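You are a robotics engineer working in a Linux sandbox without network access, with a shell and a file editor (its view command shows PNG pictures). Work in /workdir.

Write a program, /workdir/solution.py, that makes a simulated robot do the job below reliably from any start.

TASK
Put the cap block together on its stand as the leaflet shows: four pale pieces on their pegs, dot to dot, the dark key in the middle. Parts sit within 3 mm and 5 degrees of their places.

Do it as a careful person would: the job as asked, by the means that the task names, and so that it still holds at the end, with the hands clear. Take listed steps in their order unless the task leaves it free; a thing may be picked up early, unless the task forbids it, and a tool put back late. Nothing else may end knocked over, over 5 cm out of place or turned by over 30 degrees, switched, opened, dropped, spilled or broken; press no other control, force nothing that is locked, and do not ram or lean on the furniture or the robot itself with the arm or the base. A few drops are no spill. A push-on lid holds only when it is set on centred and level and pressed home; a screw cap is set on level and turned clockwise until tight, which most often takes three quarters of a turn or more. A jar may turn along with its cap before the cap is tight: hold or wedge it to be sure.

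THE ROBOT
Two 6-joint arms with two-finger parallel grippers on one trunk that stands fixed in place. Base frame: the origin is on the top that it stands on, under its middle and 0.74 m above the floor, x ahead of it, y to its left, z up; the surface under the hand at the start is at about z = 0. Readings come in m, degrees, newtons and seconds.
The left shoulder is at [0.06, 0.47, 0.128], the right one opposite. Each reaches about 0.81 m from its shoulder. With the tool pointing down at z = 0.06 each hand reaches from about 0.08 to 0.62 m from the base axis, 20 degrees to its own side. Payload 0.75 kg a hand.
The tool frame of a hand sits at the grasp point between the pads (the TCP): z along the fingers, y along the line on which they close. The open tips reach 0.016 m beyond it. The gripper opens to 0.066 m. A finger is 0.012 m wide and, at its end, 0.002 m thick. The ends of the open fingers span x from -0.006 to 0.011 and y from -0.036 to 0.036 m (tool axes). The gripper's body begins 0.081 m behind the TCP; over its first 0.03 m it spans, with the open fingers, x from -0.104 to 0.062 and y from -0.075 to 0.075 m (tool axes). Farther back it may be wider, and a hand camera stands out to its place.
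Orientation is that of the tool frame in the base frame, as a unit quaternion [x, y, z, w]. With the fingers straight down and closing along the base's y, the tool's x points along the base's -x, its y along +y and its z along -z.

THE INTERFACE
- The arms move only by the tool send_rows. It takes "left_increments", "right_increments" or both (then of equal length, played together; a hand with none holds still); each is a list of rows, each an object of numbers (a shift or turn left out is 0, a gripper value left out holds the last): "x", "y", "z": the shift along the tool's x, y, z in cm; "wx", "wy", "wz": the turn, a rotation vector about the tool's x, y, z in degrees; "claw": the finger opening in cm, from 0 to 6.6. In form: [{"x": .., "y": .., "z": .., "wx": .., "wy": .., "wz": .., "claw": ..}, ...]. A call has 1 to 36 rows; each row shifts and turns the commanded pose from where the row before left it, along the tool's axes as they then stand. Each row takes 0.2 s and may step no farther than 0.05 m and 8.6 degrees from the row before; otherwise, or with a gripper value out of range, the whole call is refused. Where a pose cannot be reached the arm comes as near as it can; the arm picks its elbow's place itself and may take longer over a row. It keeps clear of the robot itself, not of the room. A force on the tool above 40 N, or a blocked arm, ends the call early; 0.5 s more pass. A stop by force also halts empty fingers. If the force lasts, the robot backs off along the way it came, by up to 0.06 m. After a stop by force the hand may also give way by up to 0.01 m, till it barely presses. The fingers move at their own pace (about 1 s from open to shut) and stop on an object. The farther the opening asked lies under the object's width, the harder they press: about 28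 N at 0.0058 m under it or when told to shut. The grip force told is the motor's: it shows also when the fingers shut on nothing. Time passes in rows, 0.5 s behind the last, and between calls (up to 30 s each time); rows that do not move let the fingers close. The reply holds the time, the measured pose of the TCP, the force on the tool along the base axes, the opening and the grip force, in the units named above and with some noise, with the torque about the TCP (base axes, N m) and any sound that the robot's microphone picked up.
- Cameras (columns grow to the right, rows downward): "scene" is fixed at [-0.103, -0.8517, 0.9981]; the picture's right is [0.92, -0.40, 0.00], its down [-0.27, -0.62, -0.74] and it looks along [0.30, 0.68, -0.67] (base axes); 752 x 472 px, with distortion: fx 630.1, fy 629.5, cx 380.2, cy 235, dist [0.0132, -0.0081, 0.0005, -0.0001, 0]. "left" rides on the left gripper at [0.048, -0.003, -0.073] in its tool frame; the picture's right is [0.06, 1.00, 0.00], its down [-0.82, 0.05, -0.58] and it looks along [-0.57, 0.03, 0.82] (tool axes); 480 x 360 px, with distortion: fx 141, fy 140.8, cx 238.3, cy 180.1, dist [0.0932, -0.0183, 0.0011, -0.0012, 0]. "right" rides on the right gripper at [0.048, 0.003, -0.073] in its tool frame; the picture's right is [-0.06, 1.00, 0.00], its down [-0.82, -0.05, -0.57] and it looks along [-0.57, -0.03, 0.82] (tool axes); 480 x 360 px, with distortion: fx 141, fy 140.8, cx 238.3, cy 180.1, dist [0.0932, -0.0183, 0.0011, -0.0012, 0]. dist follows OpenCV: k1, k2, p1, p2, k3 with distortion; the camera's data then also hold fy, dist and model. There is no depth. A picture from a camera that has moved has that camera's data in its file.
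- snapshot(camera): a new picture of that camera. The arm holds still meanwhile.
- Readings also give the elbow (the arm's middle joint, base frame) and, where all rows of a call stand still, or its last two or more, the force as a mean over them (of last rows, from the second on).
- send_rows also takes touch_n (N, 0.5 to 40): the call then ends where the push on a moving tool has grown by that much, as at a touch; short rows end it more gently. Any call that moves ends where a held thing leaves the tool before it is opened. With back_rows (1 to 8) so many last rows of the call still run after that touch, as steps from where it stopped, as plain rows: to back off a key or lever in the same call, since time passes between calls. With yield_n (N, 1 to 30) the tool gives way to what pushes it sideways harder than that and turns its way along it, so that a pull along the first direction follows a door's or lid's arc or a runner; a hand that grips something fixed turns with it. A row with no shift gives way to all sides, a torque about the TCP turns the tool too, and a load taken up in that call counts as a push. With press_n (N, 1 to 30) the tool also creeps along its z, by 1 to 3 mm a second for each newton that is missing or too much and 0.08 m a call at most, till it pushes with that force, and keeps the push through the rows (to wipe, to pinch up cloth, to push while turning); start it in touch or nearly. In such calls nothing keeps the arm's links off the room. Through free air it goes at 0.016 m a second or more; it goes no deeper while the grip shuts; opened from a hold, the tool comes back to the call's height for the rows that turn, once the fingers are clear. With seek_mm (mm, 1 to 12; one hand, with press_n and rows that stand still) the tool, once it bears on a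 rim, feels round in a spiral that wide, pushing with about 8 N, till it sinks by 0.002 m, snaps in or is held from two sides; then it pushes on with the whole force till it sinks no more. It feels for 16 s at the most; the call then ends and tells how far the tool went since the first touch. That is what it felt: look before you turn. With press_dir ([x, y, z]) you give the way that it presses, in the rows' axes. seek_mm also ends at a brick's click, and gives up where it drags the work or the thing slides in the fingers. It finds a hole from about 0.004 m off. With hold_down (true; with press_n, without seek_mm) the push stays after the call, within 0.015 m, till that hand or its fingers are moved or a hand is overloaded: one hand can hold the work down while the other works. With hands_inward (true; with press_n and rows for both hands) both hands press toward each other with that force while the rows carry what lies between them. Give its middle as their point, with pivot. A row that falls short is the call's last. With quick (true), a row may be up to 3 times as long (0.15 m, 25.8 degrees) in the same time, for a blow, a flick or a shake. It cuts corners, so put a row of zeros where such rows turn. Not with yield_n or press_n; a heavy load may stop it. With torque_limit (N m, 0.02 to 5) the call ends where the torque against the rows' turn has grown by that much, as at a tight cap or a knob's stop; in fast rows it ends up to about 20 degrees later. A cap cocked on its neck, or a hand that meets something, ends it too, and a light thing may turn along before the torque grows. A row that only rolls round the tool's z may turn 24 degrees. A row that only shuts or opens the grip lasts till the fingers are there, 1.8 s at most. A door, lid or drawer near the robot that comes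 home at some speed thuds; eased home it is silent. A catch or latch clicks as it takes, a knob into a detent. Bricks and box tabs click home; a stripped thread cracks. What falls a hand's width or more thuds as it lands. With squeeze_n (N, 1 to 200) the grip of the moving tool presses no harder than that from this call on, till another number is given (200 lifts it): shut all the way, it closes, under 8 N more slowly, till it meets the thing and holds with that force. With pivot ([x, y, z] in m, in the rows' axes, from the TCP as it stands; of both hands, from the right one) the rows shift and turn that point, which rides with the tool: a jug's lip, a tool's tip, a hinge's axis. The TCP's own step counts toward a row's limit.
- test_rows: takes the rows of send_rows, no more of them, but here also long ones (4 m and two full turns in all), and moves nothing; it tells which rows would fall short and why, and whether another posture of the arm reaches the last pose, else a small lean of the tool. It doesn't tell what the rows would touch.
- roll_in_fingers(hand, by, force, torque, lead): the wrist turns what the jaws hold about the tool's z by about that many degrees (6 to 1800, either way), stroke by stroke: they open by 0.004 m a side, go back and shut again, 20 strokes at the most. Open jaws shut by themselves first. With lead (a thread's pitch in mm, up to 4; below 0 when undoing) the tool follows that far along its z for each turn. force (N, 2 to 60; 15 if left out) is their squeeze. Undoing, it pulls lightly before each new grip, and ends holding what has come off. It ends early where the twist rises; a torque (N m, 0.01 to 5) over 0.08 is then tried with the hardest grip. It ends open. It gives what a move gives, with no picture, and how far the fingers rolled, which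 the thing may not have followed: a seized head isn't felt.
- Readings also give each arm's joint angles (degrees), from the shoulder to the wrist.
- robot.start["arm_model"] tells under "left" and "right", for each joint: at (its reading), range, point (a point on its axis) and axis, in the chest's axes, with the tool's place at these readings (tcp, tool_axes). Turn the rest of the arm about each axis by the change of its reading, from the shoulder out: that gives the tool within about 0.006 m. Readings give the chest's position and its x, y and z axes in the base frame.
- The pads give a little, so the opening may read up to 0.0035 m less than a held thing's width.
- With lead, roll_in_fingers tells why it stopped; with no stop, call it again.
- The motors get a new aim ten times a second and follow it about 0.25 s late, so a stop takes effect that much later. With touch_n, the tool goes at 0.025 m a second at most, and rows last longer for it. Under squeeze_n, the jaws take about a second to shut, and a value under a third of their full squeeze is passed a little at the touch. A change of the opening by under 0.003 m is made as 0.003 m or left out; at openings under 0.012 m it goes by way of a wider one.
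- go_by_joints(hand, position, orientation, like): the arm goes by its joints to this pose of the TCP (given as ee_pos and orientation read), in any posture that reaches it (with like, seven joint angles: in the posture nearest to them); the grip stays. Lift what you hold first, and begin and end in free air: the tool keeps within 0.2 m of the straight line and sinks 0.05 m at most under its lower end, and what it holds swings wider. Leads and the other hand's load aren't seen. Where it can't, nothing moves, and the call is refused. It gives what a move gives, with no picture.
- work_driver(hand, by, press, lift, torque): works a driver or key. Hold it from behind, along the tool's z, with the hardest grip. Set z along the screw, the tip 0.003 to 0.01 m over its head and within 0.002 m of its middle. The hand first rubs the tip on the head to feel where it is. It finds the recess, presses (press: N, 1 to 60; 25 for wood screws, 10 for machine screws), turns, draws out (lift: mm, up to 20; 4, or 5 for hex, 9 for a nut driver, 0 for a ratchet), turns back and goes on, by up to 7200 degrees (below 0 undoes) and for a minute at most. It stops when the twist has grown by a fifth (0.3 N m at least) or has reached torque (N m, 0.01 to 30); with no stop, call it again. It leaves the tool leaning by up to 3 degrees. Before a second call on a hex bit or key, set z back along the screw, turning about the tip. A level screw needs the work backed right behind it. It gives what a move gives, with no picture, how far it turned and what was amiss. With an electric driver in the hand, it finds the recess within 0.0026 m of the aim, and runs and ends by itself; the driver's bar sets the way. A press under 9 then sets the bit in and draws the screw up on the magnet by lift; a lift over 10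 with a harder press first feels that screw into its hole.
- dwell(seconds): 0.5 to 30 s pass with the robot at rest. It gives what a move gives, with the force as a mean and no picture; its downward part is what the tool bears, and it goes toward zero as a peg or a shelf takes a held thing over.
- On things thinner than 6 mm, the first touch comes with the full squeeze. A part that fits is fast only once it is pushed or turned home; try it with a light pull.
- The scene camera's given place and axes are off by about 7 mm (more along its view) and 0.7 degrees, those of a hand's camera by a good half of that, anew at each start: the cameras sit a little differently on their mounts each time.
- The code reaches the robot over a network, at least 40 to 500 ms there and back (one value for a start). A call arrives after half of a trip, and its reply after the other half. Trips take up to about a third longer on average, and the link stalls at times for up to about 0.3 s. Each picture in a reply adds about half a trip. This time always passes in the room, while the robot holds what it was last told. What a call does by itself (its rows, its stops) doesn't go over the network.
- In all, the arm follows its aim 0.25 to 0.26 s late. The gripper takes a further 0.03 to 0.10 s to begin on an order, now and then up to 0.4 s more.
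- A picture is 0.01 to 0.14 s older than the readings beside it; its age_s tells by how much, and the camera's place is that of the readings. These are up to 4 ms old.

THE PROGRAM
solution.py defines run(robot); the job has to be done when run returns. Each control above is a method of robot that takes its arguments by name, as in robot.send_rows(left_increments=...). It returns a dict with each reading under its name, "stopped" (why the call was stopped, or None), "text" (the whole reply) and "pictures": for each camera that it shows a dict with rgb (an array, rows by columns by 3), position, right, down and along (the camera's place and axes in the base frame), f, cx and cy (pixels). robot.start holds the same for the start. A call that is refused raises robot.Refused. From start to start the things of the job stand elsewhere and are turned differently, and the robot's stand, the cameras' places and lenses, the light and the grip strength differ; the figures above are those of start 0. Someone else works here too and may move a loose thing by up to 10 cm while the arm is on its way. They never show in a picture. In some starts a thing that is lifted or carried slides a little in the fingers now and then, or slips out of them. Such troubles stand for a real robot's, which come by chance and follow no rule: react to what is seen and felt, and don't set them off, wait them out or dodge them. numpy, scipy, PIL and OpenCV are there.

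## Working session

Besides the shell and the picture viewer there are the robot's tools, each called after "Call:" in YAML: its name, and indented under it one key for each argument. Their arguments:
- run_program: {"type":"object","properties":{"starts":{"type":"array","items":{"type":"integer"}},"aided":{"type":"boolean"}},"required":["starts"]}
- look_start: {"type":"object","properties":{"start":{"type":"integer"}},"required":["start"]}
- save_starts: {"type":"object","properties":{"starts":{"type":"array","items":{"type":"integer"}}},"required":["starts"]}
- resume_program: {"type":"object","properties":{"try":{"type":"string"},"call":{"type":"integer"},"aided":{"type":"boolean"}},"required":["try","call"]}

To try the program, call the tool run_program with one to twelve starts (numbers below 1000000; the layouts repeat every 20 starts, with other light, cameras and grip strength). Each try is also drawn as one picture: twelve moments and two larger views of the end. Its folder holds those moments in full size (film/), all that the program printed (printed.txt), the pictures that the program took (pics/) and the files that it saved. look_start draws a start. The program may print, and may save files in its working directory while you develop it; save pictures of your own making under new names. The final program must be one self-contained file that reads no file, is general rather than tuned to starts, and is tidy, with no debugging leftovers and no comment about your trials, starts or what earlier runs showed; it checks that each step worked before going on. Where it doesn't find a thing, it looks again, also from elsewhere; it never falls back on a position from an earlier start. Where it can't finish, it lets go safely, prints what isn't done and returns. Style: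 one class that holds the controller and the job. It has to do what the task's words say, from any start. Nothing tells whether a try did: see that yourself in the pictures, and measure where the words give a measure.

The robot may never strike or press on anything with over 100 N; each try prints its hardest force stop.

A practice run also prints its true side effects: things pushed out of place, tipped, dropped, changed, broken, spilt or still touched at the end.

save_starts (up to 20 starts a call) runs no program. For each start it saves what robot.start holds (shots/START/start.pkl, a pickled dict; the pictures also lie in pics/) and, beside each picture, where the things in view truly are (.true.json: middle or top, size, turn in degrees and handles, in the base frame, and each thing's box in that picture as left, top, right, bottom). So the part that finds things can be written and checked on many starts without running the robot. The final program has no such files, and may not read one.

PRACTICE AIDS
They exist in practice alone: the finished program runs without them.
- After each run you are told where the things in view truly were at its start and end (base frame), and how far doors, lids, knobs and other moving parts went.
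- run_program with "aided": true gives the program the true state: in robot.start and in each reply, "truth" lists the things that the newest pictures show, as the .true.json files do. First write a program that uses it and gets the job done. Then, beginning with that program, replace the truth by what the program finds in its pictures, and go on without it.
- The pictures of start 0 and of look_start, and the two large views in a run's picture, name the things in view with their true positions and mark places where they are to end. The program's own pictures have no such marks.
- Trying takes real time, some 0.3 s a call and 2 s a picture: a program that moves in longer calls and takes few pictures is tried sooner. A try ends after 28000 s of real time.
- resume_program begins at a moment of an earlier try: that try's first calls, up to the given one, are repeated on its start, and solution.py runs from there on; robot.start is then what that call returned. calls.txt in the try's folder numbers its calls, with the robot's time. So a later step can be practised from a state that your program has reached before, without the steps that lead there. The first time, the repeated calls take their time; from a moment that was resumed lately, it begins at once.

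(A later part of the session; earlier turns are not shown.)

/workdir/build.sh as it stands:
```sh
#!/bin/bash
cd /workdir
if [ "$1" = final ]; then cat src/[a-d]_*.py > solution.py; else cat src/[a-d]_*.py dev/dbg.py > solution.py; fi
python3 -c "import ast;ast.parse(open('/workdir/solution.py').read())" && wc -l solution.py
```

```bash
cd /workdir; cp -r src src_v5; sed -n 325,480p src/a_head.py; sed -n 1,125p src/b_vision.py
```

```text
def make_view(camera, picture):
    """A picture with its lens, balanced colours and a mask for each paint."""
    rgb = np.asarray(picture["rgb"], np.float32)
    smooth = cv2.GaussianBlur(rgb, (0, 0), 0.7) + 4
    total = smooth.sum(2)
    lit, cast = (total > 90) & (total < 700), (smooth[..., 0] - smooth[..., 2]) / total
    neutral = lit & (np.abs(cast - np.percentile(cast[lit], 25)) < 0.04)
    smooth /= 3 * np.median(smooth[neutral] / total[neutral, None], axis=0)
    red, green, blue = cv2.split(smooth)
    warmth, hue = (red - blue) / (red + blue), (green - blue) / np.maximum(red - blue, 1)
    masks = {"pale": (warmth > 0.07) & (hue > 0.5) & (hue < 1.05) & (red > 45),
             "dark": (warmth > 0.14) & (hue > 0.05) & (hue <= 0.5) & (red > 20),
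             "grey": (np.abs(warmth) < 0.09) & (green > 100),
             "white": (np.abs(warmth) < 0.09) & (green > 150)}
    lens = np.array([[picture["f"], 0, picture["cx"]], [0, picture.get("fy", picture["f"]), picture["cy"]],
                     [0, 0, 1]], float)
    return SimpleNamespace(camera=camera, rgb=rgb, balanced=smooth, lens=lens, f=lens[0, 0],
                           distortion=np.array(picture.get("dist", np.zeros(5)), float),
                           field=1.2 * np.hypot(*lens[:2, 2]) / lens[0, 0],
                           masks={paint: mask.astype(np.float32) for paint, mask in masks.items()},
                           covered=np.zeros(total.shape, np.float32))


def to_pixels(view, rays):
    """Pixels of rays given as (x / z, y / z); rays far outside the field are drawn in to its rim."""
    rays = rays * np.minimum(1, view.field / np.maximum(np.linalg.norm(rays, axis=-1, keepdims=True), 1e-9))
    x, y = rays[..., 0], rays[..., 1]
    k1, k2, p1, p2, k3 = view.distortion
    r2 = x * x + y * y
    gain = 1 + r2 * (k1 + r2 * (k2 + r2 * k3))
    bent = np.stack([x * gain + 2 * p1 * x * y + p2 * (r2 + 2 * x * x),
                     y * gain + 2 * p2 * x * y + p1 * (r2 + 2 * y * y)], -1)
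    return bent * np.diag(view.lens)[:2] + view.lens[:2, 2]


def to_ray(view, pixel):
    ray = cv2.undistortPoints(np.array([[pixel]], float), view.lens, view.distortion)
    return np.r_[ray.ravel(), 1]


def sample(image, pixels):
    pixels = pixels.astype(np.float32).reshape(len(pixels), -1, 2)
    return cv2.remap(image, pixels, None, cv2.INTER_LINEAR, borderMode=cv2.BORDER_REPLICATE)


def outline(view, corners):
    """Evenly spaced points on the outline of a convex body, given in the camera's frame."""
    corners = corners[corners[:, 2] > 0.01]
    if len(corners) < 3:
        return None
    rays = corners[:, :2] / corners[:, 2:]
    first = cv2.convexHull(rays.astype(np.float32), returnPoints=False)[:, 0]
    second = np.roll(first, -1)
    sides = rays[second] - rays[first]
    ends = np.r_[0, np.cumsum(np.linalg.norm(sides, axis=1))]
    along = np.linspace(0, ends[-1], int(np.clip(ends[-1] * view.f / 3, 12, 400)), endpoint=False)
    side = np.searchsorted(ends, along, "right") - 1
    share = ((along - ends[side]) / np.maximum(np.diff(ends)[side], 1e-12))[:, None]
    a, b = corners[first[side]], corners[second[side]]
    near, far = (1 - share) / a[:, 2:], share / b[:, 2:]
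    points = (a * near + b * far) / (near + far)
    rays, tangents = points[:, :2] / points[:, 2:], unit(sides[side])
    normals = tangents[:, ::-1] * (1, -1)
    pixels = to_pixels(view, rays)
    outward = unit(to_pixels(view, rays + 1e-4 * tangents) - pixels)[:, ::-1] * (1, -1)
    scale = ((to_pixels(view, rays + 1e-4 * normals) - pixels) * outward).sum(1) / 1e-4
    inside = ((pixels > 4) & (pixels < np.array(view.covered.shape[::-1]) - 5)).all(1)
    return SimpleNamespace(points=points, rays=rays, normals=normals, pixels=pixels, outward=outward,
                           scale=scale, inside=inside)


def find_edges(view, mask, pixels, outward, reach, glossy):
    """How far outward of each pixel an edge lies, and whether there is one within reach.

    It is the edge of the mask; but where a sheen may hide the paint, any sharp edge right there will do.
    """
    steps = np.arange(-reach - 3, reach + 3.01, 0.5)
    sums = np.cumsum(sample(mask, pixels[:, None] + outward[:, None] * steps[:, None]), axis=1)
    sums = np.pad(sums, ((0, 0), (1, 0)))
    at = np.arange(6, len(steps) - 6)
    drop = (sums[:, at] - sums[:, at - 6] - sums[:, at + 7] + sums[:, at + 1]) / 6
    best = (drop - 0.25 * np.abs(steps[at]) / reach).argmax(1)
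    found = drop[np.arange(len(best)), best] > 0.5
    offsets = steps[at][best] * found
    if reach <= 4:
        steps = np.arange(-3.5, 3.51, 0.25)
        for _ in range(2):
            colours = sample(view.rgb, pixels[:, None] + outward[:, None] * (offsets[:, None] + steps)[..., None])
            contrast = colours[:, 2:7].mean(1) - colours[:, -7:-2].mean(1)
            slope = ((colours[:, 3:-5] - colours[:, 5:-3]) * contrast[:, None]).sum(2)
            slope = np.maximum(slope - 0.3 * slope.max(1, keepdims=True), 0)
            offsets = offsets + slope @ steps[4:-4] / (slope.sum(1) + 1e-9)
        contrast = np.linalg.norm(contrast, axis=1)
        found = np.where(found, contrast > 20, glossy & (contrast > 45) & (np.abs(offsets) < 1.5))
    return offsets, found


def entry_depth(planes, eye, points, margin):
    """Where the rays from the eye enter a solid, in units of each point's distance; inf if they miss."""
    height = planes[:, :3] @ eye + planes[:, 3] - margin
    rate = (points - eye) @ planes[:, :3].T
    depth = -height / np.where(rate == 0, 1e-12, rate)
    enter, leave = np.where(rate < 0, depth, -np.inf).max(1), np.where(rate >= 0, depth, np.inf).min(1)
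    return np.where((enter < leave) & (leave > 0), enter, np.inf)


def find_leaflet(sightings):
    """The leaflet's pose from (view, camera pose) pairs: white border, pale drawings, dark table at its foot."""
    def on_face(points):
        return np.array([LEAFLET[2] * (up, 0, up) + (0, y, 0) for y, up in points])

    def score(spots):
        total = 0
        for (view, camera), (points, paint, weight) in product(sightings, terms):
            placed = np.exp(1j * spots[:, 2:]) * (points @ (1, 1j, 0)) + spots[:, :2] @ [[1], [1j]]
            local = apply(invert(camera), np.stack(np.broadcast_arrays(placed.real, placed.imag, points[:, 2]), -1))
            pixels = to_pixels(view, local[..., :2] / np.maximum(local[..., 2:], 0.01))
            evidence = np.pad(((view.masks[paint] - 0.4) * (1 - view.covered))[1:-1, 1:-1], 1)
            total += weight * sample(evidence, pixels).mean(1)
        return total

    across = np.linspace(-0.2, 0.2, 9)
    border = on_face([*product(across, [0.03]), *product((-0.2, 0.2), (0.1, 0.2, 0.3, 0.5))])
    drawings = on_face(product(across[1:-1], (0.15, 0.25, 0.6)))
    table = np.array([*product([-0.012], across, [0]), *product((0, 0.02, 0.04), (-0.225, 0.225), [0])])
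    terms = (border, "white", 1), (drawings, "pale", 0.5), (table, "white", -1)
    yaws = np.arange(-21, 22, 3) * DEG
    spots = np.array(list(product(np.arange(0.35, 0.7, 0.008), np.arange(-0.3, 0.3, 0.015), yaws)))
    x, y, yaw = spots[score(spots).argmax()]
    return pose(turn(z=yaw), (x, y, 0))


def colour_name(rgb):
    red, green, blue = rgb
    if red > 1.6 * green:
        return "red"
    if blue > 1.15 * red and blue > 1.1 * green:
        return "blue"
    if green > 1.08 * red:
        return "green"
    return "black" if red < 90 else None


def slide(image, polygon):
    """Best match of a filled polygon near its place in a padded mask: score and shift in pixels."""
    corner = np.floor(polygon.min(0)).astype(int) - 4
    size = np.ceil(polygon.max(0)).astype(int) + 5 - corner
    inner = cv2.fillPoly(np.zeros(size[::-1], np.float32), [np.int32(np.round(polygon - corner))], 1)
    rim = cv2.dilate(inner, np.ones((7, 7))) - inner
    play = size // 3
    area = cv2.warpAffine(image, np.c_[np.eye(2), play - corner], tuple(int(v) for v in size + 2 * play),
                          flags=cv2.INTER_NEAREST, borderValue=0.5)
    _, score, _, at = cv2.minMaxLoc(cv2.matchTemplate(area, inner / inner.sum() - rim / rim.sum(), cv2.TM_CCORR))
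    return score, np.array(at) - play


class CapBlockJob:
    """The estimator, the arms' controller and the job."""

    def __init__(self, robot):
        self.robot = robot
        self.shapes = make_shapes()
        self.random = np.random.default_rng(0)
        self.reply, self.view, self.joints = robot.start, None, {}
        self.command, self.heading, self.sag = {}, {}, dict.fromkeys(SIDE, SAG)
        self.value = {"scene camera": camera_pose(robot.start["pictures"]["scene"])}
        self.parent = {name: None for name in STATES}
        self.covariance = np.zeros((6 * len(STATES),) * 2)
        self.loosen("scene camera", spread(0.7, 8))
        self.mount, self.doubted, self.working = {}, set(), None
        self.key_evidence, self.leaflet, self.offered = 0.0, None, set()
        self.setbacks = Counter()
        self.body, self.fixtures = body_points(), robot_solids()
        for hand in SIDE:
            tool = self.read_tool(hand)
            self.joints[hand] = arm_joints(hand, tool)
            self.mount[hand] = invert(tool) @ camera_pose(robot.start["pictures"][hand])
            self.value.update({hand: np.zeros(6), hand + " base": pose(), hand + " camera": self.mount[hand]})
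            self.parent[hand + " camera"] = hand
            self.loosen(hand, np.diag((np.array([1, 0.6, 0.8, 4, 3, 3]) * DEG) ** 2))
            self.loosen(hand + " base", spread(0.4, np.array([6, 6, 2])))
            self.loosen(hand + " camera", spread(0.4, 4))

    # ---- What is believed -------------------------------------------------------------------

    def read_tool(self, hand):
        return pose(Rotation.from_quat(self.reply[hand + "_orientation"]).as_matrix(), self.reply[hand + "_ee_pos"])

    def opening(self, hand):
        return self.reply[hand + "_grip_width"]

    def pivot(self, name):
        """The point of a frame about which its uncertainty turns."""
        if name.endswith("base"):
            return np.array([0.06, 0.47 * SIDE[name.split()[0]], 0.0])
        return self.shapes[name].centre if name in THINGS else np.zeros(3)

    def frame(self, name):
        """A frame's pose in the base frame, and its twist for a unit of each filter state."""
        if name is None:
            return pose(), np.zeros((6, len(self.covariance)))
        if name in SIDE:
            above, twists = self.frame(name + " base")
            tool, twists[:, SLOT[name]] = arm_frames(name, self.joints[name] + self.value[name])
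            return above @ tool, twists
        above, twists = self.frame(self.parent[name])
        place, axes = above @ self.value[name], above[:3, :3]
        lever = np.cross(apply(place, self.pivot(name)), axes.T).T
        twists[:, SLOT[name]] = np.block([[axes, np.zeros((3, 3))], [lever, axes]])
        return place, twists

    def where(self, name):
        return self.frame(name)[0]

    def lowest(self, name):
        return apply(self.where(name), self.shapes[name].corners)[:, 2].min()

    def raised(self, name):
        """Whether a piece lies up on the stand or the block, where it may dip between pegs or into a gap."""
        return self.lowest(name) > STAND_TOP - 0.01

    def known(self):
        return [name for name in THINGS if name in self.value]

    def held(self, hand):
        return next((name for name in PIECES if self.parent[name] == hand), None)

    def loosen(self, name, variance):
        self.covariance = self.covariance.copy()
        self.covariance[SLOT[name], SLOT[name]] += variance

    def assume(self, name, parent, place, variance):
        """Forgets what was known of a thing and starts anew from this pose."""
        self.parent[name], self.value[name] = parent, place
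        keep = np.ones(len(self.covariance))
        keep[SLOT[name]] = 0
        self.covariance = self.covariance * np.outer(keep, keep)
        self.loosen(name, variance)

    def attach(self, name, parent):
        """Lets a thing ride with another frame from now on."""
        place, twists = self.frame(name)
        above, carried = self.frame(parent)
        self.parent[name], self.value[name] = parent, invert(above) @ place
        change = np.eye(len(self.covariance))
        change[SLOT[name]] = np.linalg.solve(self.frame(name)[1][:, SLOT[name]], twists - carried)
        self.covariance = change @ self.covariance @ change.T

    def belief(self):
        return dict(self.value), dict(self.parent), self.covariance

    def restore(self, belief):
        self.value, self.parent, self.covariance = dict(belief[0]), dict(belief[1]), belief[2]

    def correct(self, values, state):
        """Sets the believed values to these, corrected by a filter state."""
        for name, value in values.items():
            step = state[SLOT[name]]
            if name in SIDE:
                self.value[name] = value + step
            else:
                self.value[name] = shift(*step[3:]) @ about(apply(value, self.pivot(name)), step[:3]) @ value

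    # ---- Seeing -----------------------------------------------------------------------------

    def take_view(self, camera):
        """A new picture; in a hand camera's, the fingers are marked as covered."""
        picture = self.robot.snapshot(camera=camera)["pictures"][camera]
        view = make_view(camera, picture)
        if camera in SIDE:
            self.joints[camera] = view.joints = arm_joints(camera, camera_pose(picture) @ invert(self.mount[camera]))
            self.loosen(camera, np.eye(6) * (0.03 * DEG) ** 2)
            tips = apply(invert(self.value[camera + " camera"]),
                         [(0.008, s * self.opening(camera) / 2, 0.016) for s in (-1, 1)])
            for tip, out in zip(to_pixels(view, tips[:, :2] / tips[:, 2:]), (-1, 1)):
                finger = tip + np.array([(0, 0), (300, 0), (300, 250), (75, 250)]) * (out, 1)
                cv2.fillPoly(view.covered, [np.int32(finger)], 1)
            view.covered = cv2.dilate(view.covered, np.ones((17, 17)))
        return view
```

```bash
cd /workdir; cat src/c_motion.py
```

```text
    # ---- Moving -----------------------------------------------------------------------------

    def solve(self, hand, tool):
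        """The joint readings at which the tool truly has this pose."""
        return arm_joints(hand, invert(self.value[hand + " base"]) @ tool) - self.value[hand]

    def tool_at(self, hand, joints):
        return self.value[hand + " base"] @ arm_frames(hand, joints + self.value[hand])[0]

    def take_reply(self, hand, reply):
        self.reply = reply
        joints = arm_joints(hand, self.read_tool(hand))
        self.loosen(hand, np.eye(6) * (0.06 * DEG) ** 2 * np.abs(joints - self.joints[hand]).max())
        self.joints[hand] = joints

    def command_joints(self, hand, joints):
        """Sends the arm to these joint readings outright, which also makes its commanded pose known."""
        self.heading[hand] = np.clip((joints - self.joints[hand]) / DEG, -1, 1)
        self.command[hand] = tool = arm_frames(hand, joints + self.sag[hand])[0]
        self.take_reply(hand, self.robot.go_by_joints(
            hand=hand, position=tool[:3, 3].tolist(), like=np.insert(joints / DEG, 2, 0).tolist(),
            orientation=Rotation.from_matrix(tool[:3, :3]).as_quat().tolist()))

    def anchor(self, hand):
        """Commands the arm anew where it stands: drawn in if at full stretch, moved off if too near the body."""
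        tool = self.read_tool(hand)
        inward = unit((self.pivot(hand + " base") - tool[:3, 3]) * (1, 1, 0))
        drawn_in = (arm_joints(hand, shift(*step * inward) @ tool) for step in np.arange(0, 0.02, 0.002))
        moved_off = [arm_joints(hand, shift(*step * (UP - inward)) @ tool) for step in (0.02, 0.04, 0.06)]
        for joints in [next(filter(reachable, drawn_in), self.joints[hand])] + moved_off:
            with suppress(self.robot.Refused):
                self.command_joints(hand, joints)
                return
        self.command[hand] = tool

    def send(self, hand, rows, **options):
        """Plays rows; tells whether they ran to their end."""
        for first in range(0, len(rows), 36):
            self.take_reply(hand, self.robot.send_rows(**{hand + "_increments": rows[first:first + 36]}, **options))
            if self.reply["stopped"] or "out of reach" in self.reply["text"]:
                self.anchor(hand)
                return False
        return True

    def path(self, hand, stops, stride):
        """Joint readings along these stops, about a stride apart, easing in and out."""
        stops = np.array([start + (end - start) * share for start, end in zip(stops, stops[1:])
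                          for share in (0, 0.25, 0.5, 0.75)] + [stops[-1]])
        tools = [arm_frames(hand, joints)[0] for joints in stops]
        steps = np.maximum(list(map(sweep, tools, tools[1:])), 0.2 * np.abs(np.diff(stops, axis=0)).max(1))
        along = np.r_[0, np.cumsum(steps + 1e-9)]
        eased = along[-1] * (1 - np.cos(np.linspace(0, np.pi, int(along[-1] / stride) + 2)[1:])) / 2
        return np.array([np.interp(eased, along, angles) for angles in stops.T]).T

    def drive(self, hand, stops, stride=0.02, touching=False, **options):
        """Moves through these joint readings, making up for each joint's sag and friction."""
        rows, last = [], self.joints[hand]
        for joints in self.path(hand, [last] + stops, stride):
            self.heading[hand] = np.clip(self.heading[hand] + (joints - last) / (0.06 * DEG), -1, 1)
            command = arm_frames(hand, joints + self.sag[hand] + self.heading[hand] * FRICTION)[0]
            rows += rows_between(self.command[hand], command)
            self.command[hand], last = command, joints
        if not self.send(hand, rows + [{}] * 2, **options):
            return False
        if sweep(self.read_tool(hand), self.command[hand]) > 0.05:
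            self.anchor(hand)
            return False
        if not touching:
            lag = arm_joints(hand, self.command[hand]) - self.joints[hand] - self.heading[hand] * FRICTION
            self.sag[hand] = np.clip(0.3 * self.sag[hand] + 0.7 * lag, SAG - DEG, SAG + DEG)
        return True

    def slide_to(self, hand, tool, touching=False):
        """A short, slow, straight move of the tool."""
        here = self.where(hand)
        count = int(gap(here, tool)[0] / 0.04) + 1
        stops = [self.solve(hand, shift(*(here - tool)[:3, 3] * i / count) @ tool) for i in reversed(range(count))]
        return self.drive(hand, stops, 0.008, touching)

    def settle(self, hand, tool, tolerance):
        """Corrects the tool's pose until it is within tolerance; height and angles matter less."""
        for _ in range(4):
            here = self.where(hand)
            miss = (here - tool)[:3, 3] * (1, 1, 0.4)
            if max(np.linalg.norm(miss), 0.07 * gap(here, tool)[1]) < tolerance:
                return True
            if not self.slide_to(hand, tool):
                break
        return False

    def bear_down(self, hand, rows, force, **options):
        """Plays rows while the tool presses straight down with this force."""
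        return self.send(hand, rows, press_n=force, press_dir=(-self.read_tool(hand)[2, :3]).tolist(), **options)

    def set_fingers(self, hand, opening):
        self.send(hand, [{"claw": 100 * opening}, {}, {}])

    # ---- Planning ---------------------------------------------------------------------------

    def obstacles(self, ignoring=None, built=()):
        """Solids in the way, each with the pose that takes points into its frame; some pieces as if built in."""
        result = [(pose(), planes) for planes in self.fixtures]
        if self.leaflet is not None:
            result.append((invert(self.leaflet), solid(LEAFLET, [(-0.265, 0, 0.134)])))
        for name in set(self.known()) - self.doubted - {ignoring}:
            if name in built:
                result.append((invert(self.where("stand")), self.shapes[name].planes - (0, 0, 0, 0.004)))
            elif self.parent[name] not in SIDE:
                shape = self.shapes[name]
                result.append((invert(self.where(name)), shape.bulk if name == "stand" else shape.planes))
        return result

    def clearance(self, points, obstacles):
        return min(distance(planes, apply(inward, points)).min() for inward, planes in obstacles)

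    def headroom(self, points, obstacles):
        """The clearance from the table as well."""
        return min(self.clearance(points, obstacles), points[:, 2].min())

    def room(self, name, place):
        return self.headroom(apply(place, self.shapes[name].skin), self.obstacles(name))

    def stretch_to(self, hand, tool, elbow):
        """Joint readings for a tool position, and how far the tool leans outward to keep the elbow this bent."""
        outward = unit((tool[:3, 3] - self.pivot(hand + " base")) * (1, 1, 0))
        for lean in np.arange(0, 31, 2) * DEG:
            joints = self.solve(hand, about(tool[:3, 3], lean * np.cross(outward, UP)) @ tool)
            if joints[2] > elbow:
                return (joints if reachable(joints) else None), lean
        return None, 0.0

    def route(self, hand, end):
        """Stops on a clear way to these joint readings, or None. A load is kept low, an empty hand high."""
        start, load, obstacles = self.joints[hand], self.held(hand), self.obstacles()
        points = np.r_[finger_points(self.opening(hand)), self.body]
        if load:
            points = np.r_[points, apply(self.value[load], self.shapes[load].skin)]
        sure = len(self.known()) == len(THINGS) and not self.doubted
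        level = 0.025 if sure and load else HEIGHT + 0.025 if sure else HEIGHT + STAND_TOP + 0.025
        direct = [self.tool_at(hand, joints) for joints in np.linspace(start, end, 11)]
        count = int(sum(map(sweep, direct, direct[1:])) / LATTICE) + 1
        direct = [self.tool_at(hand, joints) for joints in np.linspace(start, end, count + 1)]
        first, last = (0, 0, 0), (count, 0, 0)
        rooms = {node: self.headroom(apply(direct[node[0]], points), obstacles) for node in (first, last)}

        @lru_cache(None)
        def visit(node):
            """The joint readings at a node (along, outward, up), and the cost of a step through it."""
            tool = direct[node[0]]
            outward = unit((tool[:3, 3] - self.pivot(hand + " base")) * (1, 1, 0))
            elbow = min(45 * DEG, np.interp(node[0], (0, count), (start[2], end[2])) - DEG)
            joints, lean = self.stretch_to(hand, shift(*LATTICE * (node[1] * outward + node[2] * UP)) @ tool, elbow)
            if joints is None:
                return None, np.inf
            placed = apply(self.tool_at(hand, joints), points)
            room, above = self.headroom(placed, obstacles), placed[:, 2].min() - level
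            needed = min(0.018, *(free - 0.003 + 0.003 * np.linalg.norm(np.subtract(node, at))
                                  for at, free in rooms.items()))
            cost = 1 + (max(0.032 - room, 0) / 0.008) ** 2 + max(-200 * above, 15 * above * bool(load))
            return joints, cost + (lean / (12 * DEG)) ** 2 if room > needed else np.inf

        queue, came_from = [(0.0, 0.0, first, None)], {}
        while queue and last not in came_from and len(came_from) < 6000 and rooms[last] > -0.002:
            _, cost, node, previous = heapq.heappop(queue)
            if node in came_from:
                continue
            came_from[node] = previous
            for step in product((0, 1), (-1, 0, 1), (-1, 0, 1)):
                onward = tuple(a + b for a, b in zip(node, step))
                if onward[0] <= count and onward not in came_from and visit(onward)[1] < np.inf:
                    total = cost + visit(onward)[1] * np.linalg.norm(step)
                    remaining = 2.5 * np.linalg.norm(np.subtract(onward, last))
                    heapq.heappush(queue, (total + remaining, total, onward, node))
        if last not in came_from:
            return None
        stops, node = [end], came_from[last]
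        while node != first:
            stops, node = [visit(node)[0]] + stops, came_from[node]
        return stops

    def travel(self, hand, tool):
        """Takes the tool through free air to this pose, with the other arm out of the way."""
        if self.working not in (None, hand):
            self.park(self.working)
        if self.working is None:
            self.anchor(hand)
        self.working, end = hand, self.solve(hand, tool)
        stops = reachable(end) and self.route(hand, end)
        return bool(stops) and self.drive(hand, stops, 0.011 if self.held(hand) else 0.02)

    def parking(self, hand):
        return pose(DOWN, (0.28, 0.47 * SIDE[hand], 0.3))

    def park(self, hand):
        if not any(self.travel(hand, self.parking(hand)) for _ in range(3)):
            raise RuntimeError(f"the {hand} arm doesn't get out of the way")
        self.working = None

    def look_at(self, hand, point, reach, lean=10, slant=0, roll=0):
        """Takes a picture of a point from about this far; returns the things that it confirms."""
        offset, points = np.asarray(point) - self.pivot(hand + " base"), np.r_[finger_points(OPEN), self.body]
        for more in range(0, 45, 5):
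            axes = (turn(z=np.arctan2(offset[1], offset[0])) @ turn(y=-(lean + more) * DEG)
                    @ turn(x=slant * DEG) @ DOWN @ turn(z=roll * DEG))
            tool = pose(axes, point) @ shift(-0.03, 0, 0.073 - reach)
            if reachable(self.solve(hand, tool)) and self.headroom(apply(tool, points), self.obstacles()) > 0.025:
                return self.observe(hand) if self.travel(hand, tool) else set()
        return set()

    def hover(self, name, place, tool):
        """The tool drawn back from a piece until its tips are above it."""
        top = apply(place, self.shapes[name].corners)[:, 2].max()
        return tool @ shift(z=min((top + 0.028 - apply(tool, (0, 0, 0.016))[2]) / tool[2, 2], -0.02))

    def release_height(self, name, grip):
        """How far above its place a piece is let go: the fingers can't follow the key into its slot."""
        return max(HEIGHT + 0.002 - apply(grip, finger_points(OPEN))[:, 2].min(), 0) if name == "key" else 0.0

    def ease(self, hand, tools):
        """How easily an arm goes through these tool poses; -inf if it can't."""
        joints = np.array([self.solve(hand, tool) for tool in tools])
        if not reachable(joints) or joints[:, 2].max() > FOLDED or np.abs(np.diff(joints, axis=0)).max() > 60 * DEG:
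            return -np.inf
        stretch = max(45 - joints[:, 2].min() / DEG, 0)
        return -np.arccos(-tools[0][2, 2]) - (stretch / 20) ** 2 - 0.05 * abs(joints[0, 5])

    def rate(self, hand, name, grip, place, obstacles, least=0.001):
        """How well a hand can take or leave a piece at a place (None: in the block); -inf if it can't."""
        lift = (0, 0, 0.03)
        if place is None:
            lift = np.subtract(STAGING[name], (0, 0, self.release_height(name, grip)))
            place = self.where("stand") @ shift(z=self.release_height(name, grip))
        tool = place @ grip
        if tool[2, 2] > -0.3:
            return -np.inf
        hover = self.hover(name, place, tool)
        ease = self.ease(hand, [tool, hover, shift(*lift) @ tool])
        if ease == -np.inf:
            return ease
        points = np.r_[finger_points(OPEN), self.body]
        descent = np.concatenate([apply(tool + (hover - tool) * share, points) for share in (0, 0.3, 0.6, 1)])
        room = min(self.headroom(descent, obstacles), distance(self.shapes[name].planes, apply(grip, self.body)).min())
        return ease + 150 * min(room, 0.014) if room > least else -np.inf

    def options(self, name, place, among=None, built=(), firm=True):
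        """Ratings of the hands and grips that suit a piece at a place, best first."""
        obstacles, grips = self.obstacles(name, built), self.shapes[name].grips
        among = among or [(hand, index) for hand, (index, grip) in product(SIDE, enumerate(grips))
                          if grip.firm == firm and (not grip.steep or place is not None and lying(place))]
        ratings = [(self.rate(hand, name, grips[index].tool, place, obstacles) - grips[index].cost
                    - self.setbacks[name, hand, index], (hand, index)) for hand, index in among]
        return {option: rating for rating, option in sorted(ratings, reverse=True) if rating > -np.inf}

    def free_spots(self, name, near):
        """Upright poses on the table with room all round, those nearest to a point first."""
        shape, obstacles = self.shapes[name], self.obstacles(name)
        grid = product(np.arange(0.1, 0.45, 0.04), np.arange(-0.32, 0.33, 0.04))
        for (x, y), yaw in product(sorted(grid, key=lambda xy: np.hypot(*(xy - near[:2]))), range(0, 360, 45)):
            spot = pose(turn(z=yaw * DEG), (x, y, 0)) @ shape.upright
            if self.clearance(apply(spot, shape.skin), obstacles) > 0.035:
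                yield spot

    def stopovers(self, name, takes, puts):
        """Rated ways to leave a piece on a spot from which it can be taken into the block."""
        for spot in self.free_spots(name, self.where("stand")[:3, 3]):
            retakes = self.options(name, spot, list(puts)[:8])
            leaves = retakes and self.options(name, spot, list(takes))
            if leaves:
                onward = max(retakes[option] + puts[option] for option in retakes)
                yield max((takes[option] + leaves[option] + onward, option, spot) for option in leaves)

    def plan_carry(self, name, aside):
        """The hand, grip and goal for a piece's next move; the goal is a spot on the table if no grip does it all."""
        takes, puts = self.options(name, self.where(name)), self.options(name, None)
        direct = not (aside or lying(self.where(name)))
        choices = [(takes[option] + puts[option], option, None) for option in takes if option in puts and direct]
        for some in (dict(islice(takes.items(), 24)), dict(islice(takes.items(), 24, 72))):
            if some and puts and not choices:
                choices = list(islice(self.stopovers(name, some, puts), 25))
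        if not choices:
            return None
        _, (hand, index), spot = max(choices, key=lambda choice: choice[0])
        return SimpleNamespace(hand=hand, index=index, grip=self.shapes[name].grips[index].tool, spot=spot)

    def plan_stroke(self, name, place, strokes):
        """The best hand and stroke out of these (opening, tool poses, cost); None if none is clear and in reach."""
        obstacles, best, to_beat = self.obstacles(name), None, -np.inf
        for (opening, tools, cost), hand in product(strokes, SIDE):
            poses = [self.hover(name, place, tools[0])] + tools + [tools[-1] @ shift(z=-0.04)]
            rating, room = self.ease(hand, poses[:2] + poses[-2:]) - cost, 0.014
            if rating + 150 * room <= to_beat:
                continue
            points = np.r_[finger_points(opening), self.body]
            for tool in poses:
                room = min(room, self.headroom(apply(tool, points), obstacles)) if room > 0.003 else 0
            if room > 0.003 and rating + 150 * room > to_beat and self.ease(hand, poses) > -np.inf:
                best = SimpleNamespace(hand=hand, opening=opening, tools=[invert(place) @ tool for tool in tools])
                to_beat = rating + 150 * room
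        return best

    def plan_righting(self, name, place):
        """A stroke that rolls a lying piece onto its foot by the upper edge, as a book is pulled from a shelf.

        The fingertips come down on the piece and follow its arc; toward the end its foot may skid back.
        """
        shape, obstacles = self.shapes[name], self.obstacles(name)
        if not 87 * DEG < tilt(place) < 130 * DEG or apply(place, shape.corners)[:, 2].min() > 0.004:
            return None
        ahead, top = unit(place[:3, 2] * (-1, -1, 0)), unit(place[2, :3] * (1, 1, 0))
        inner = np.r_[shape.centre[:2], 0.007]
        touch = inner + 0.1 * top * (1 - entry_depth(shape.planes, inner + 0.1 * top, inner[None], 0)[0])
        rolled, tips = place, [apply(place, touch) + 0.008 * UP]
        for angle in np.arange(tilt(place), 12 * DEG, -5 * DEG):
            skid = 0.023 * max(50 * DEG - angle, 0) * ahead
            if self.clearance(apply(rolled, shape.skin) - skid, obstacles) < 0.002:
                return None
            tips.append(apply(rolled, touch))
            corners = apply(rolled, shape.corners)
            rolled = about(corners[(corners @ (UP - 0.04 * ahead)).argmin()], 5 * DEG * np.cross(UP, ahead)) @ rolled
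        return self.plan_stroke(name, place, (
            (0.0, [pose(leaning(ahead, *angles), tip) @ shift(z=-0.016) for tip in tips], 0.0)
            for angles in product((15, 25, 35), (0, 15, -15), (90, -90))))

    def pushes(self, name, ahead):
        """Ways to set the fingertips behind a piece, as (opening, tool pose, cost); high up if it is upside down."""
        shape, place = self.shapes[name], self.where(name)
        height = self.middle(name)[2] if self.raised(name) else 0.07 if tilt(place) > 150 * DEG else 0.01
        fingers = (0.024, 0), (0.024, 180), (0, 90), (0, -90)
        for (opening, roll), *leans in product(fingers, (-20, -5, 15), (0, 20, -20)):
            tool = pose(leaning(ahead, *leans, roll), (*self.middle(name)[:2], height)) @ shift(z=-0.016)
            points = apply(tool, finger_points(opening)) - np.arange(0, 0.2, 0.004)[:, None, None] * ahead
            clear = distance(shape.planes, apply(invert(place), points)).min(1) > 0.008
            yield opening, shift(*-0.004 * clear.argmax() * ahead) @ tool, 0.02 * leans[0] + (opening == 0)

    def plan_slide(self, name):
        """A stroke that drags or pushes a piece to where it can be gripped or righted, or else into the open.

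        A piece that lies on the stand goes away from its lowest edge, so that it rides over the pegs.
        """
        shape, place, obstacles = self.shapes[name], self.where(name), self.obstacles(name)
        skin, landed, second_best = apply(place, shape.skin), place, (-np.inf, None)
        headings = self.random.permutation(ring(1, 1, count=24))
        if self.raised(name):
            edge = skin[skin[:, 2] < skin[:, 2].min() + 0.003].mean(0)
            headings = headings[headings @ unit((self.middle(name) - edge) * (1, 1, 0)) > 0.6]
            skin, landed = skin + PEG_TOP * UP, shift(z=-self.lowest(name)) @ place
        pinches = [(OPEN, place @ shape.grips[index].tool, shape.grips[index].cost)
                   for _, index in islice(self.options(name, place, firm=False), 20)]
        ways = [pinches, None] if pinches else [None]
        for way, length, ahead in product(ways, (0.04, 0.07, 0.1, 0.14, 0.18), headings):
            steps, goal = np.linspace(0, length, int(length / 0.015) + 2), shift(*length * ahead) @ landed
            rooms = [self.clearance(skin + ahead * step, obstacles) for step in steps]
            room, remote = self.clearance(apply(goal, shape.skin), obstacles), remoteness(apply(goal, shape.centre))
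            if (min(rooms) < min(rooms[0] - 0.004, 0.002) or room < 0.005
                    or remote > max(1, remoteness(self.middle(name)))):
                continue
            stroke = self.plan_stroke(name, place, (
                (opening, [shift(*ahead * step) @ tool for step in steps], cost)
                for opening, tool, cost in way or self.pushes(name, ahead)))
            if stroke and (self.plan_righting(name, goal) or self.options(name, goal)):
                return stroke
            promise = min(room, 0.06) - 0.06 * remote - 0.1 * length
            if stroke and promise > second_best[0]:
                second_best = promise, stroke
        return second_best[1]
```

```bash
cd /workdir; cat src/d_job.py
```

```text
    # ---- The job ----------------------------------------------------------------------------

    def middle(self, name):
        return apply(self.where(name), self.shapes[name].centre)

    def nearer_hand(self, point):
        return "left" if point[1] > 0 else "right"

    def seated(self, name):
        return name not in self.doubted and self.parent[name] == "stand"

    def look_round(self, name):
        """Looks at a piece from several sides, until two pictures running bear out its pose."""
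        hand, agreed = self.nearer_hand(self.middle(name)), 0
        for view in VIEWS:
            before = self.where(name)
            if name in self.look_at(hand, self.middle(name), *view):
                after = self.where(name)
                steady = sweep(before, after) < 0.015 or resting(before) and resting(after)
                agreed = agreed + 1 if steady else 0
            if agreed == 2 or name in self.doubted:
                break
        return agreed == 2

    def find(self, name):
        """Sweeps the table with the cameras until a thing is seen, and seen again from other sides."""
        last = self.middle(name) * (1, 1, 0) + 0.05 * UP if name in self.value else np.array([0.3, 0.0, 0.05])
        points = [np.array((x, y, 0.05)) for x, y in product((0.1, 0.24, 0.38, 0.5), (-0.3, -0.1, 0.1, 0.3))]
        points.sort(key=lambda point: (self.nearer_hand(point) != self.working, np.linalg.norm(point - last)))
        for reach, roll in ((0.27, 0), (0.22, 90), (0.22, -90)):
            for point in [last] + points:
                if (name in self.look_at(self.nearer_hand(point), point, reach, 0, 0, roll)
                        and (name == "stand" or self.look_round(name))):
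                    return
            if self.working:
                self.park(self.working)
            if name in self.observe("scene") and self.look_round(name):
                return
        raise RuntimeError(f"the {name} is not to be seen")

    def survey(self):
        """Finds everything, and calibrates each arm by looking at the stand from several sides."""
        for hand in sorted(SIDE, key=lambda hand: -abs(self.reply[hand + "_ee_pos"][1])):
            self.set_fingers(hand, OPEN)
            self.command_joints(hand, self.solve(hand, self.parking(hand)))
        self.observe("scene")
        scene, views = self.view, []
        self.leaflet = find_leaflet([(scene, self.where("scene camera"))])
        if "stand" not in self.value:
            self.find("stand")
        for hand in SIDE:
            shown = (self.view for way in VIEWS if "stand" in self.look_at(hand, self.middle("stand"), *way))
            shown = list(islice(shown, 5))
            if len(shown) < 3:
                raise RuntimeError(f"the {hand} hand's camera doesn't show the stand")
            views += [(view, self.tool_at(hand, view.joints) @ self.value[hand + " camera"]) for view in shown]
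        self.leaflet = find_leaflet(views + [(scene, self.where("scene camera"))])

    def still_holds(self, hand, name):
        """Whether the piece is still between the fingers; if not, the hand opens and draws back."""
        if self.parent[name] != hand:
            return False
        if self.opening(hand) > 0.03 and self.reply[hand + "_grasp_force"] > 5:
            return True
        print(f"The {name} has slipped out of the fingers.")
        self.attach(name, None)
        self.doubted.add(name)
        self.set_fingers(hand, OPEN)
        self.draw_back(hand, 0.06)
        return False

    def draw_back(self, hand, length):
        """Draws the tool straight back, as far as the reach allows."""
        for tool in (self.where(hand) @ shift(z=-back) for back in np.arange(length, 0, -0.01)):
            if reachable(self.solve(hand, tool)):
                self.slide_to(hand, tool)
                return

    def lift(self, hand, name):
        """Lifts a gripped piece, easing it away first from anything on the table that it stands close to."""
        tool, obstacles = self.where(hand), self.obstacles(name)
        points = np.r_[apply(self.where(name), self.shapes[name].skin), apply(tool, finger_points(self.opening(hand)))]
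        aside = max(np.r_[np.zeros((1, 3)), ring(0.012, 0.012, count=12)],
                    key=lambda step: min(self.clearance(points + step, obstacles), 0.008))
        if aside.any() and points[:, 2].min() < 0.02:
            tool = shift(*aside) @ tool
            self.slide_to(hand, shift(z=0.006) @ tool, touching=True)
        if self.still_holds(hand, name):
            self.slide_to(hand, shift(z=0.03) @ tool)

    def come_down(self, hand, name, grip, shares):
        """Nears a tool pose on a piece in stages, looking at each; backs off if the piece isn't as expected."""
        expected = self.where(name)
        hover = self.hover(name, expected, expected @ grip)
        if not self.travel(hand, hover):
            return False
        for share in shares + (None,):
            if name not in self.observe(hand):
                self.doubted.add(name)
                break
            tool = self.where(name) @ grip
            length, angle = gap(tool, expected @ grip)
            if length > 0.012 or angle > 8 * DEG:
                break
            if share is None:
                return True
            tool = tool + (self.hover(name, self.where(name), tool) - tool) * share
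            self.settle(hand, tool, 0.002)
            if gap(self.where(hand), tool)[0] > 0.006:
                break
        self.slide_to(hand, hover)
        return False

    def pick(self, hand, name, grip):
        """Grips and lifts a piece; one that slides in the fingers meanwhile is put back."""
        if not self.come_down(hand, name, grip, (0.75, 0.4, 0.0)):
            return False
        origin, standing = self.where(name), resting(self.where(name))
        self.set_fingers(hand, 0)
        self.attach(name, hand)
        self.loosen(name, spread(2, 2))
        if self.still_holds(hand, name):
            self.observe(hand)
            self.lift(hand, name)
        seen = self.check_load(hand, name)
        if standing and self.held(hand) and not (seen and sweep(invert(self.value[name]), grip) < 0.015):
            print(f"The {name} sits badly in the fingers and is put back.")
            self.put_down(hand, name, pose(origin[:3, :3], self.where(name)[:3, 3] * (1, 1, 0)))
        return seen and self.parent[name] == hand

    def check_load(self, hand, name):
        """Whether the piece is felt and seen in the hand."""
        return self.still_holds(hand, name) and any(name in self.observe(hand) for _ in range(2))

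    def tool_for(self, name, place):
        """The tool pose that brings the held piece to a place."""
        return place @ invert(self.value[name])

    def bring(self, hand, name, place):
        """Carries the held piece through free air to a place."""
        for _ in range(3):
            arrived = self.travel(hand, self.tool_for(name, place))
            if not self.check_load(hand, name):
                return False
            if arrived:
                return True
        return False

    def in_block(self, name):
        """Where the foot of a piece is, in the stand's frame."""
        foot = self.shapes[name].centre * (1, 1, 0)
        return apply(invert(self.where("stand")) @ self.where(name), foot) - foot

    def align(self, hand, name, offset, tolerance):
        """Holds a piece at an offset from its place in the block, checked by pictures."""
        for _ in range(3):
            if self.rate(hand, name, invert(self.value[name]), None, self.obstacles(name), -0.003) == -np.inf:
                return False
            self.settle(hand, self.tool_for(name, self.where("stand") @ offset), tolerance)
            if not self.check_load(hand, name):
                return False
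            miss = (self.where(hand) - self.tool_for(name, self.where("stand") @ offset))[:3, 3] * (1, 1, 0.4)
            if np.linalg.norm(miss) < 1.5 * tolerance:
                break
        return np.linalg.norm(miss) < 0.004

    def press_to(self, hand, name, offset):
        """Moves a held piece toward an offset from its place, in touch or not; returns the height it gets to."""
        self.slide_to(hand, self.tool_for(name, self.where("stand") @ offset), touching=True)
        return self.in_block(name)[2]

    def feel_in(self, hand, name):
        """Rubs a piece round on whatever it bears on until it sinks; returns the height it gets to."""
        if self.bear_down(hand, [{}] * 3, 8, seek_mm=4):
            self.anchor(hand)
        return self.in_block(name)[2]

    def insert(self, hand, name):
        """Brings a held piece from its staging place onto its pegs, or into its slot."""
        self.offered.add(name)
        outward = unit(np.array(STAGING[name]) * (1, 1, 0))
        mouth = HEIGHT if name == "key" else PEG_TOP
        above, near, within = (shift(*out * outward[:2], mouth + up)
                               for out, up in ((0.005, 0.015), (0.001, 0.006), (0.0005, -0.009)))
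        for _ in range(4):
            if not (self.align(hand, name, above, 0.002) and self.align(hand, name, near, 0.0012)):
                return False
            height, end = self.press_to(hand, name, within), self.release_height(name, invert(self.value[name]))
            if height > mouth - 0.003 and self.check_load(hand, name):
                height = self.feel_in(hand, name)
            for push in (0.001, 0.005, 0.01, 0.016):
                if end + 0.0015 < height < mouth - 0.003 and self.still_holds(hand, name):
                    height = self.press_to(hand, name, shift(z=end - push))
            if not (self.check_load(hand, name) or self.held(hand)):
                return False
            if self.in_block(name)[2] < end + 0.0025:
                return True
            self.press_to(hand, name, shift(z=mouth + 0.015))
        return False

    def let_go(self, hand, name, parent):
        """Opens the hand and draws it back, leaving the piece in the block or on the table."""
        self.drive(hand, [self.joints[hand]], touching=True)
        tool, place = self.where(hand), self.where(name)
        self.set_fingers(hand, OPEN)
        if parent:
            self.assume(name, parent, pose(), spread(0.3, 0.5))
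        else:
            self.assume(name, None, stood(self.shapes[name], place), on_table(2, 2))
        self.draw_back(hand, gap(tool, self.hover(name, place, tool))[0])
        if name not in self.observe(hand):
            self.doubted.add(name)

    def put_down(self, hand, name, place):
        """Lowers the held piece onto a place right below it, and lets go."""
        for height in (0.008, -0.004):
            if self.still_holds(hand, name) and self.where(name)[2, 3] > place[2, 3] + height:
                self.slide_to(hand, self.tool_for(name, shift(z=height) @ place), touching=height < 0)
        if self.still_holds(hand, name):
            self.let_go(hand, name, None)

    def set_on_table(self, hand, name, spots):
        """Stands the held piece on the first of these spots that it can be brought to, or else right below."""
        obstacles = self.obstacles(name)
        suited = (spot for spot in spots if self.parent[name] == hand
                  and self.rate(hand, name, invert(self.value[name]), spot, obstacles) > -np.inf)
        for spot in islice(suited, 4):
            if self.travel(hand, self.tool_for(name, shift(z=0.03) @ spot)):
                self.check_load(hand, name)
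                self.put_down(hand, name, spot)
            self.still_holds(hand, name)
        if self.parent[name] == hand:
            below = (shift(z=-drop) @ self.where(name) for drop in np.arange(0, 1, 0.002))
            self.put_down(hand, name, next(place for place in below if self.room(name, place) < 0))
            self.doubted.add(name)

    def carry(self, name, aside=False):
        """Takes a piece into the block or, if need be, to a better spot; tells whether there was a way to try."""
        plan = self.plan_carry(name, aside)
        if plan is None:
            return False
        hand = plan.hand
        self.setbacks[name, hand, plan.index] += 0.15
        self.setbacks[name] += aside
        if (self.pick(hand, name, plan.grip) and plan.spot is None
                and self.bring(hand, name, self.where("stand") @ shift(*STAGING[name])) and self.insert(hand, name)):
            self.let_go(hand, name, "stand")
        elif self.held(hand):
            planned = [] if plan.spot is None else [plan.spot]
            self.set_on_table(hand, name, chain(planned, self.free_spots(name, self.middle(name))))
        return True

    def roll_up(self, hand, tools):
        """Bears down on a lying piece and draws it along its arc; as it gives, a brisk dip swings it upright."""
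        def row(step):
            return dict(zip("xyz", (100 * step @ self.read_tool(hand)[:3, :3]).tolist()))

        self.slide_to(hand, tools[0], touching=True)
        heights, ahead = [], unit((tools[-1] - tools[0])[:3, 3] * (1, 1, 0))
        for start, end in zip(tools[:1] * 2 + tools, tools[:1] + tools):
            if not self.bear_down(hand, [row((end - start)[:3, 3] / 2)] * 2, 10, hold_down=True):
                return
            heights.append(apply(self.where(hand), (0, 0, 0.016))[2])
            if heights[-1] < 0.91 * max(heights[-6:]):
                self.send(hand, [row(np.clip(heights[-1] - 0.022, 0, 0.026) * (0.3 * ahead - UP)), {}, {}])
                break
        self.anchor(hand)

    def nudge(self, name):
        """Rights or slides a piece that has no firm grip; tells whether there was a way to try."""
        righting = self.plan_righting(name, self.where(name))
        plan = righting or self.plan_slide(name)
        if plan is None:
            return False
        hand, pinch = plan.hand, plan.opening == OPEN
        if self.come_down(hand, name, plan.tools[0], (0.75, 0.4, 0.0) if pinch else (1.0,)):
            tools = [self.where(name) @ tool for tool in plan.tools]
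            self.set_fingers(hand, 0 if pinch else plan.opening)
            ready = pinch or self.settle(hand, tools[0], 0.002) or gap(self.where(hand), tools[0])[0] < 0.004
            if ready and righting:
                self.roll_up(hand, tools[1:])
            elif ready:
                self.drive(hand, [self.solve(hand, tool) for tool in tools[1:]], 0.003, touching=True, touch_n=20)
            if pinch:
                self.set_fingers(hand, OPEN)
            self.draw_back(hand, 0.07)
            self.set_fingers(hand, OPEN)
            self.doubted.add(name)
        return True

    def advance(self, name):
        """One move toward building a piece in. Pieces that the block would shut in are set aside first."""
        def near(other, point):
            return not self.seated(other) and np.linalg.norm(self.middle(other) - point) < 0.22

        later = sorted(PIECES[PIECES.index(name) + 1:], key=lambda other: np.linalg.norm(self.in_block(other)))
        shut_in = (other for other in later if near(other, self.middle("stand"))
                   and not self.options(other, self.where(other), built=PIECES[:PIECES.index(other)]))
        crowding = (other for other in later if near(other, self.middle(name)) and self.setbacks[other] < 2)
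        if not (any(self.carry(other, aside=True) or self.nudge(other) for other in shut_in)
                or self.carry(name) or self.nudge(name) or any(self.carry(other, aside=True) for other in crowding)):
            self.setbacks[name, "no hold"] += 1
            if self.setbacks[name, "no hold"] > 2:
                raise RuntimeError(f"there is no way to take hold of the {name}")
            self.doubted.add(name)

    def press_key(self):
        """Presses the key home with the shut fingertips; tells whether it is felt to be flush."""
        stand, tips = self.where("stand"), finger_points(0)
        strokes = []
        for heading, lean in product(ring(1, 1, count=8), (0, 12, 24)):
            axes = leaning(heading, lean, 0, 0)
            lowest = axes @ tips[(tips @ axes[2]).argmin()]
            strokes.append((0.0, [pose(axes, apply(stand, (0, 0, HEIGHT + 0.012)) - lowest)], 0.0))
        plan = self.plan_stroke("key", stand, strokes)
        if not (plan and self.come_down(plan.hand, "key", plan.tools[0], ())):
            return False
        self.set_fingers(plan.hand, 0)
        for depth in (0, 0.017, 0.024):
            self.slide_to(plan.hand, self.where("stand") @ shift(z=-depth) @ plan.tools[0], touching=depth > 0)
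            height = apply(invert(self.where("stand")) @ self.where(plan.hand), tips)[:, 2].min() - HEIGHT
            if height < 0.0015:
                break
        self.draw_back(plan.hand, 0.04)
        self.set_fingers(plan.hand, OPEN)
        if abs(height) > 0.0028:
            self.doubted.add("key")
        if height < -0.006:
            self.offered.discard("key")
        return "key" not in self.doubted

    def inspect(self):
        """Whether every piece is seen in its place."""
        unseen = set(PIECES)
        for hand, (_, *angles) in product(sorted(SIDE, key=lambda hand: hand != self.working), VIEWS):
            unseen -= self.look_at(hand, self.middle("stand") + HEIGHT * UP, 0.15, *angles)
            if not unseen:
                break
        self.doubted |= unseen
        return all(map(self.seated, PIECES))

    def build(self):
        """Finds what is missing and builds in the next piece, until the whole block is seen to be together."""
        self.survey()
        for _ in range(MOVES):
            missing = [name for name in PIECES if name in self.doubted or name not in self.value]
            if missing:
                self.find(missing[0])
            elif not all(map(self.seated, PIECES)):
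                self.advance(next(name for name in PIECES if not self.seated(name)))
            elif self.press_key() and self.inspect():
                return
        raise RuntimeError("the block doesn't come together")

    def withdraw(self):
        """Sets down whatever is still held, and parks the arm."""
        hand = self.working
        if hand and self.held(hand):
            name = self.held(hand)
            self.set_on_table(hand, name, self.free_spots(name, self.middle(name)))
        if hand:
            self.park(hand)

    def run(self):
        """Does the job; whatever happens, the hands end empty and clear, and the outcome is told."""
        for step in (self.build, self.withdraw):
            try:
                step()
            except Exception as trouble:
                print(f"Not done: {trouble}.")
        loose = [name for name in PIECES if name not in self.value or not self.seated(name)]
        print("Not in the block: " + ", ".join(loose) + "." if loose else "The cap block is together.")


def run(robot):
    CapBlockJob(robot).run()
```

```bash
cd /workdir; ./build.sh final; grep -n "dbg\|open(\|truth\|sabot" solution.py; python3 -m pyflakes solution.py 2>&1 | head; awk 'length>120' solution.py | wc -l; grep -c "^class " solution.py
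```

```text
1587 solution.py
python3.13: No module named pyflakes
0
1
```

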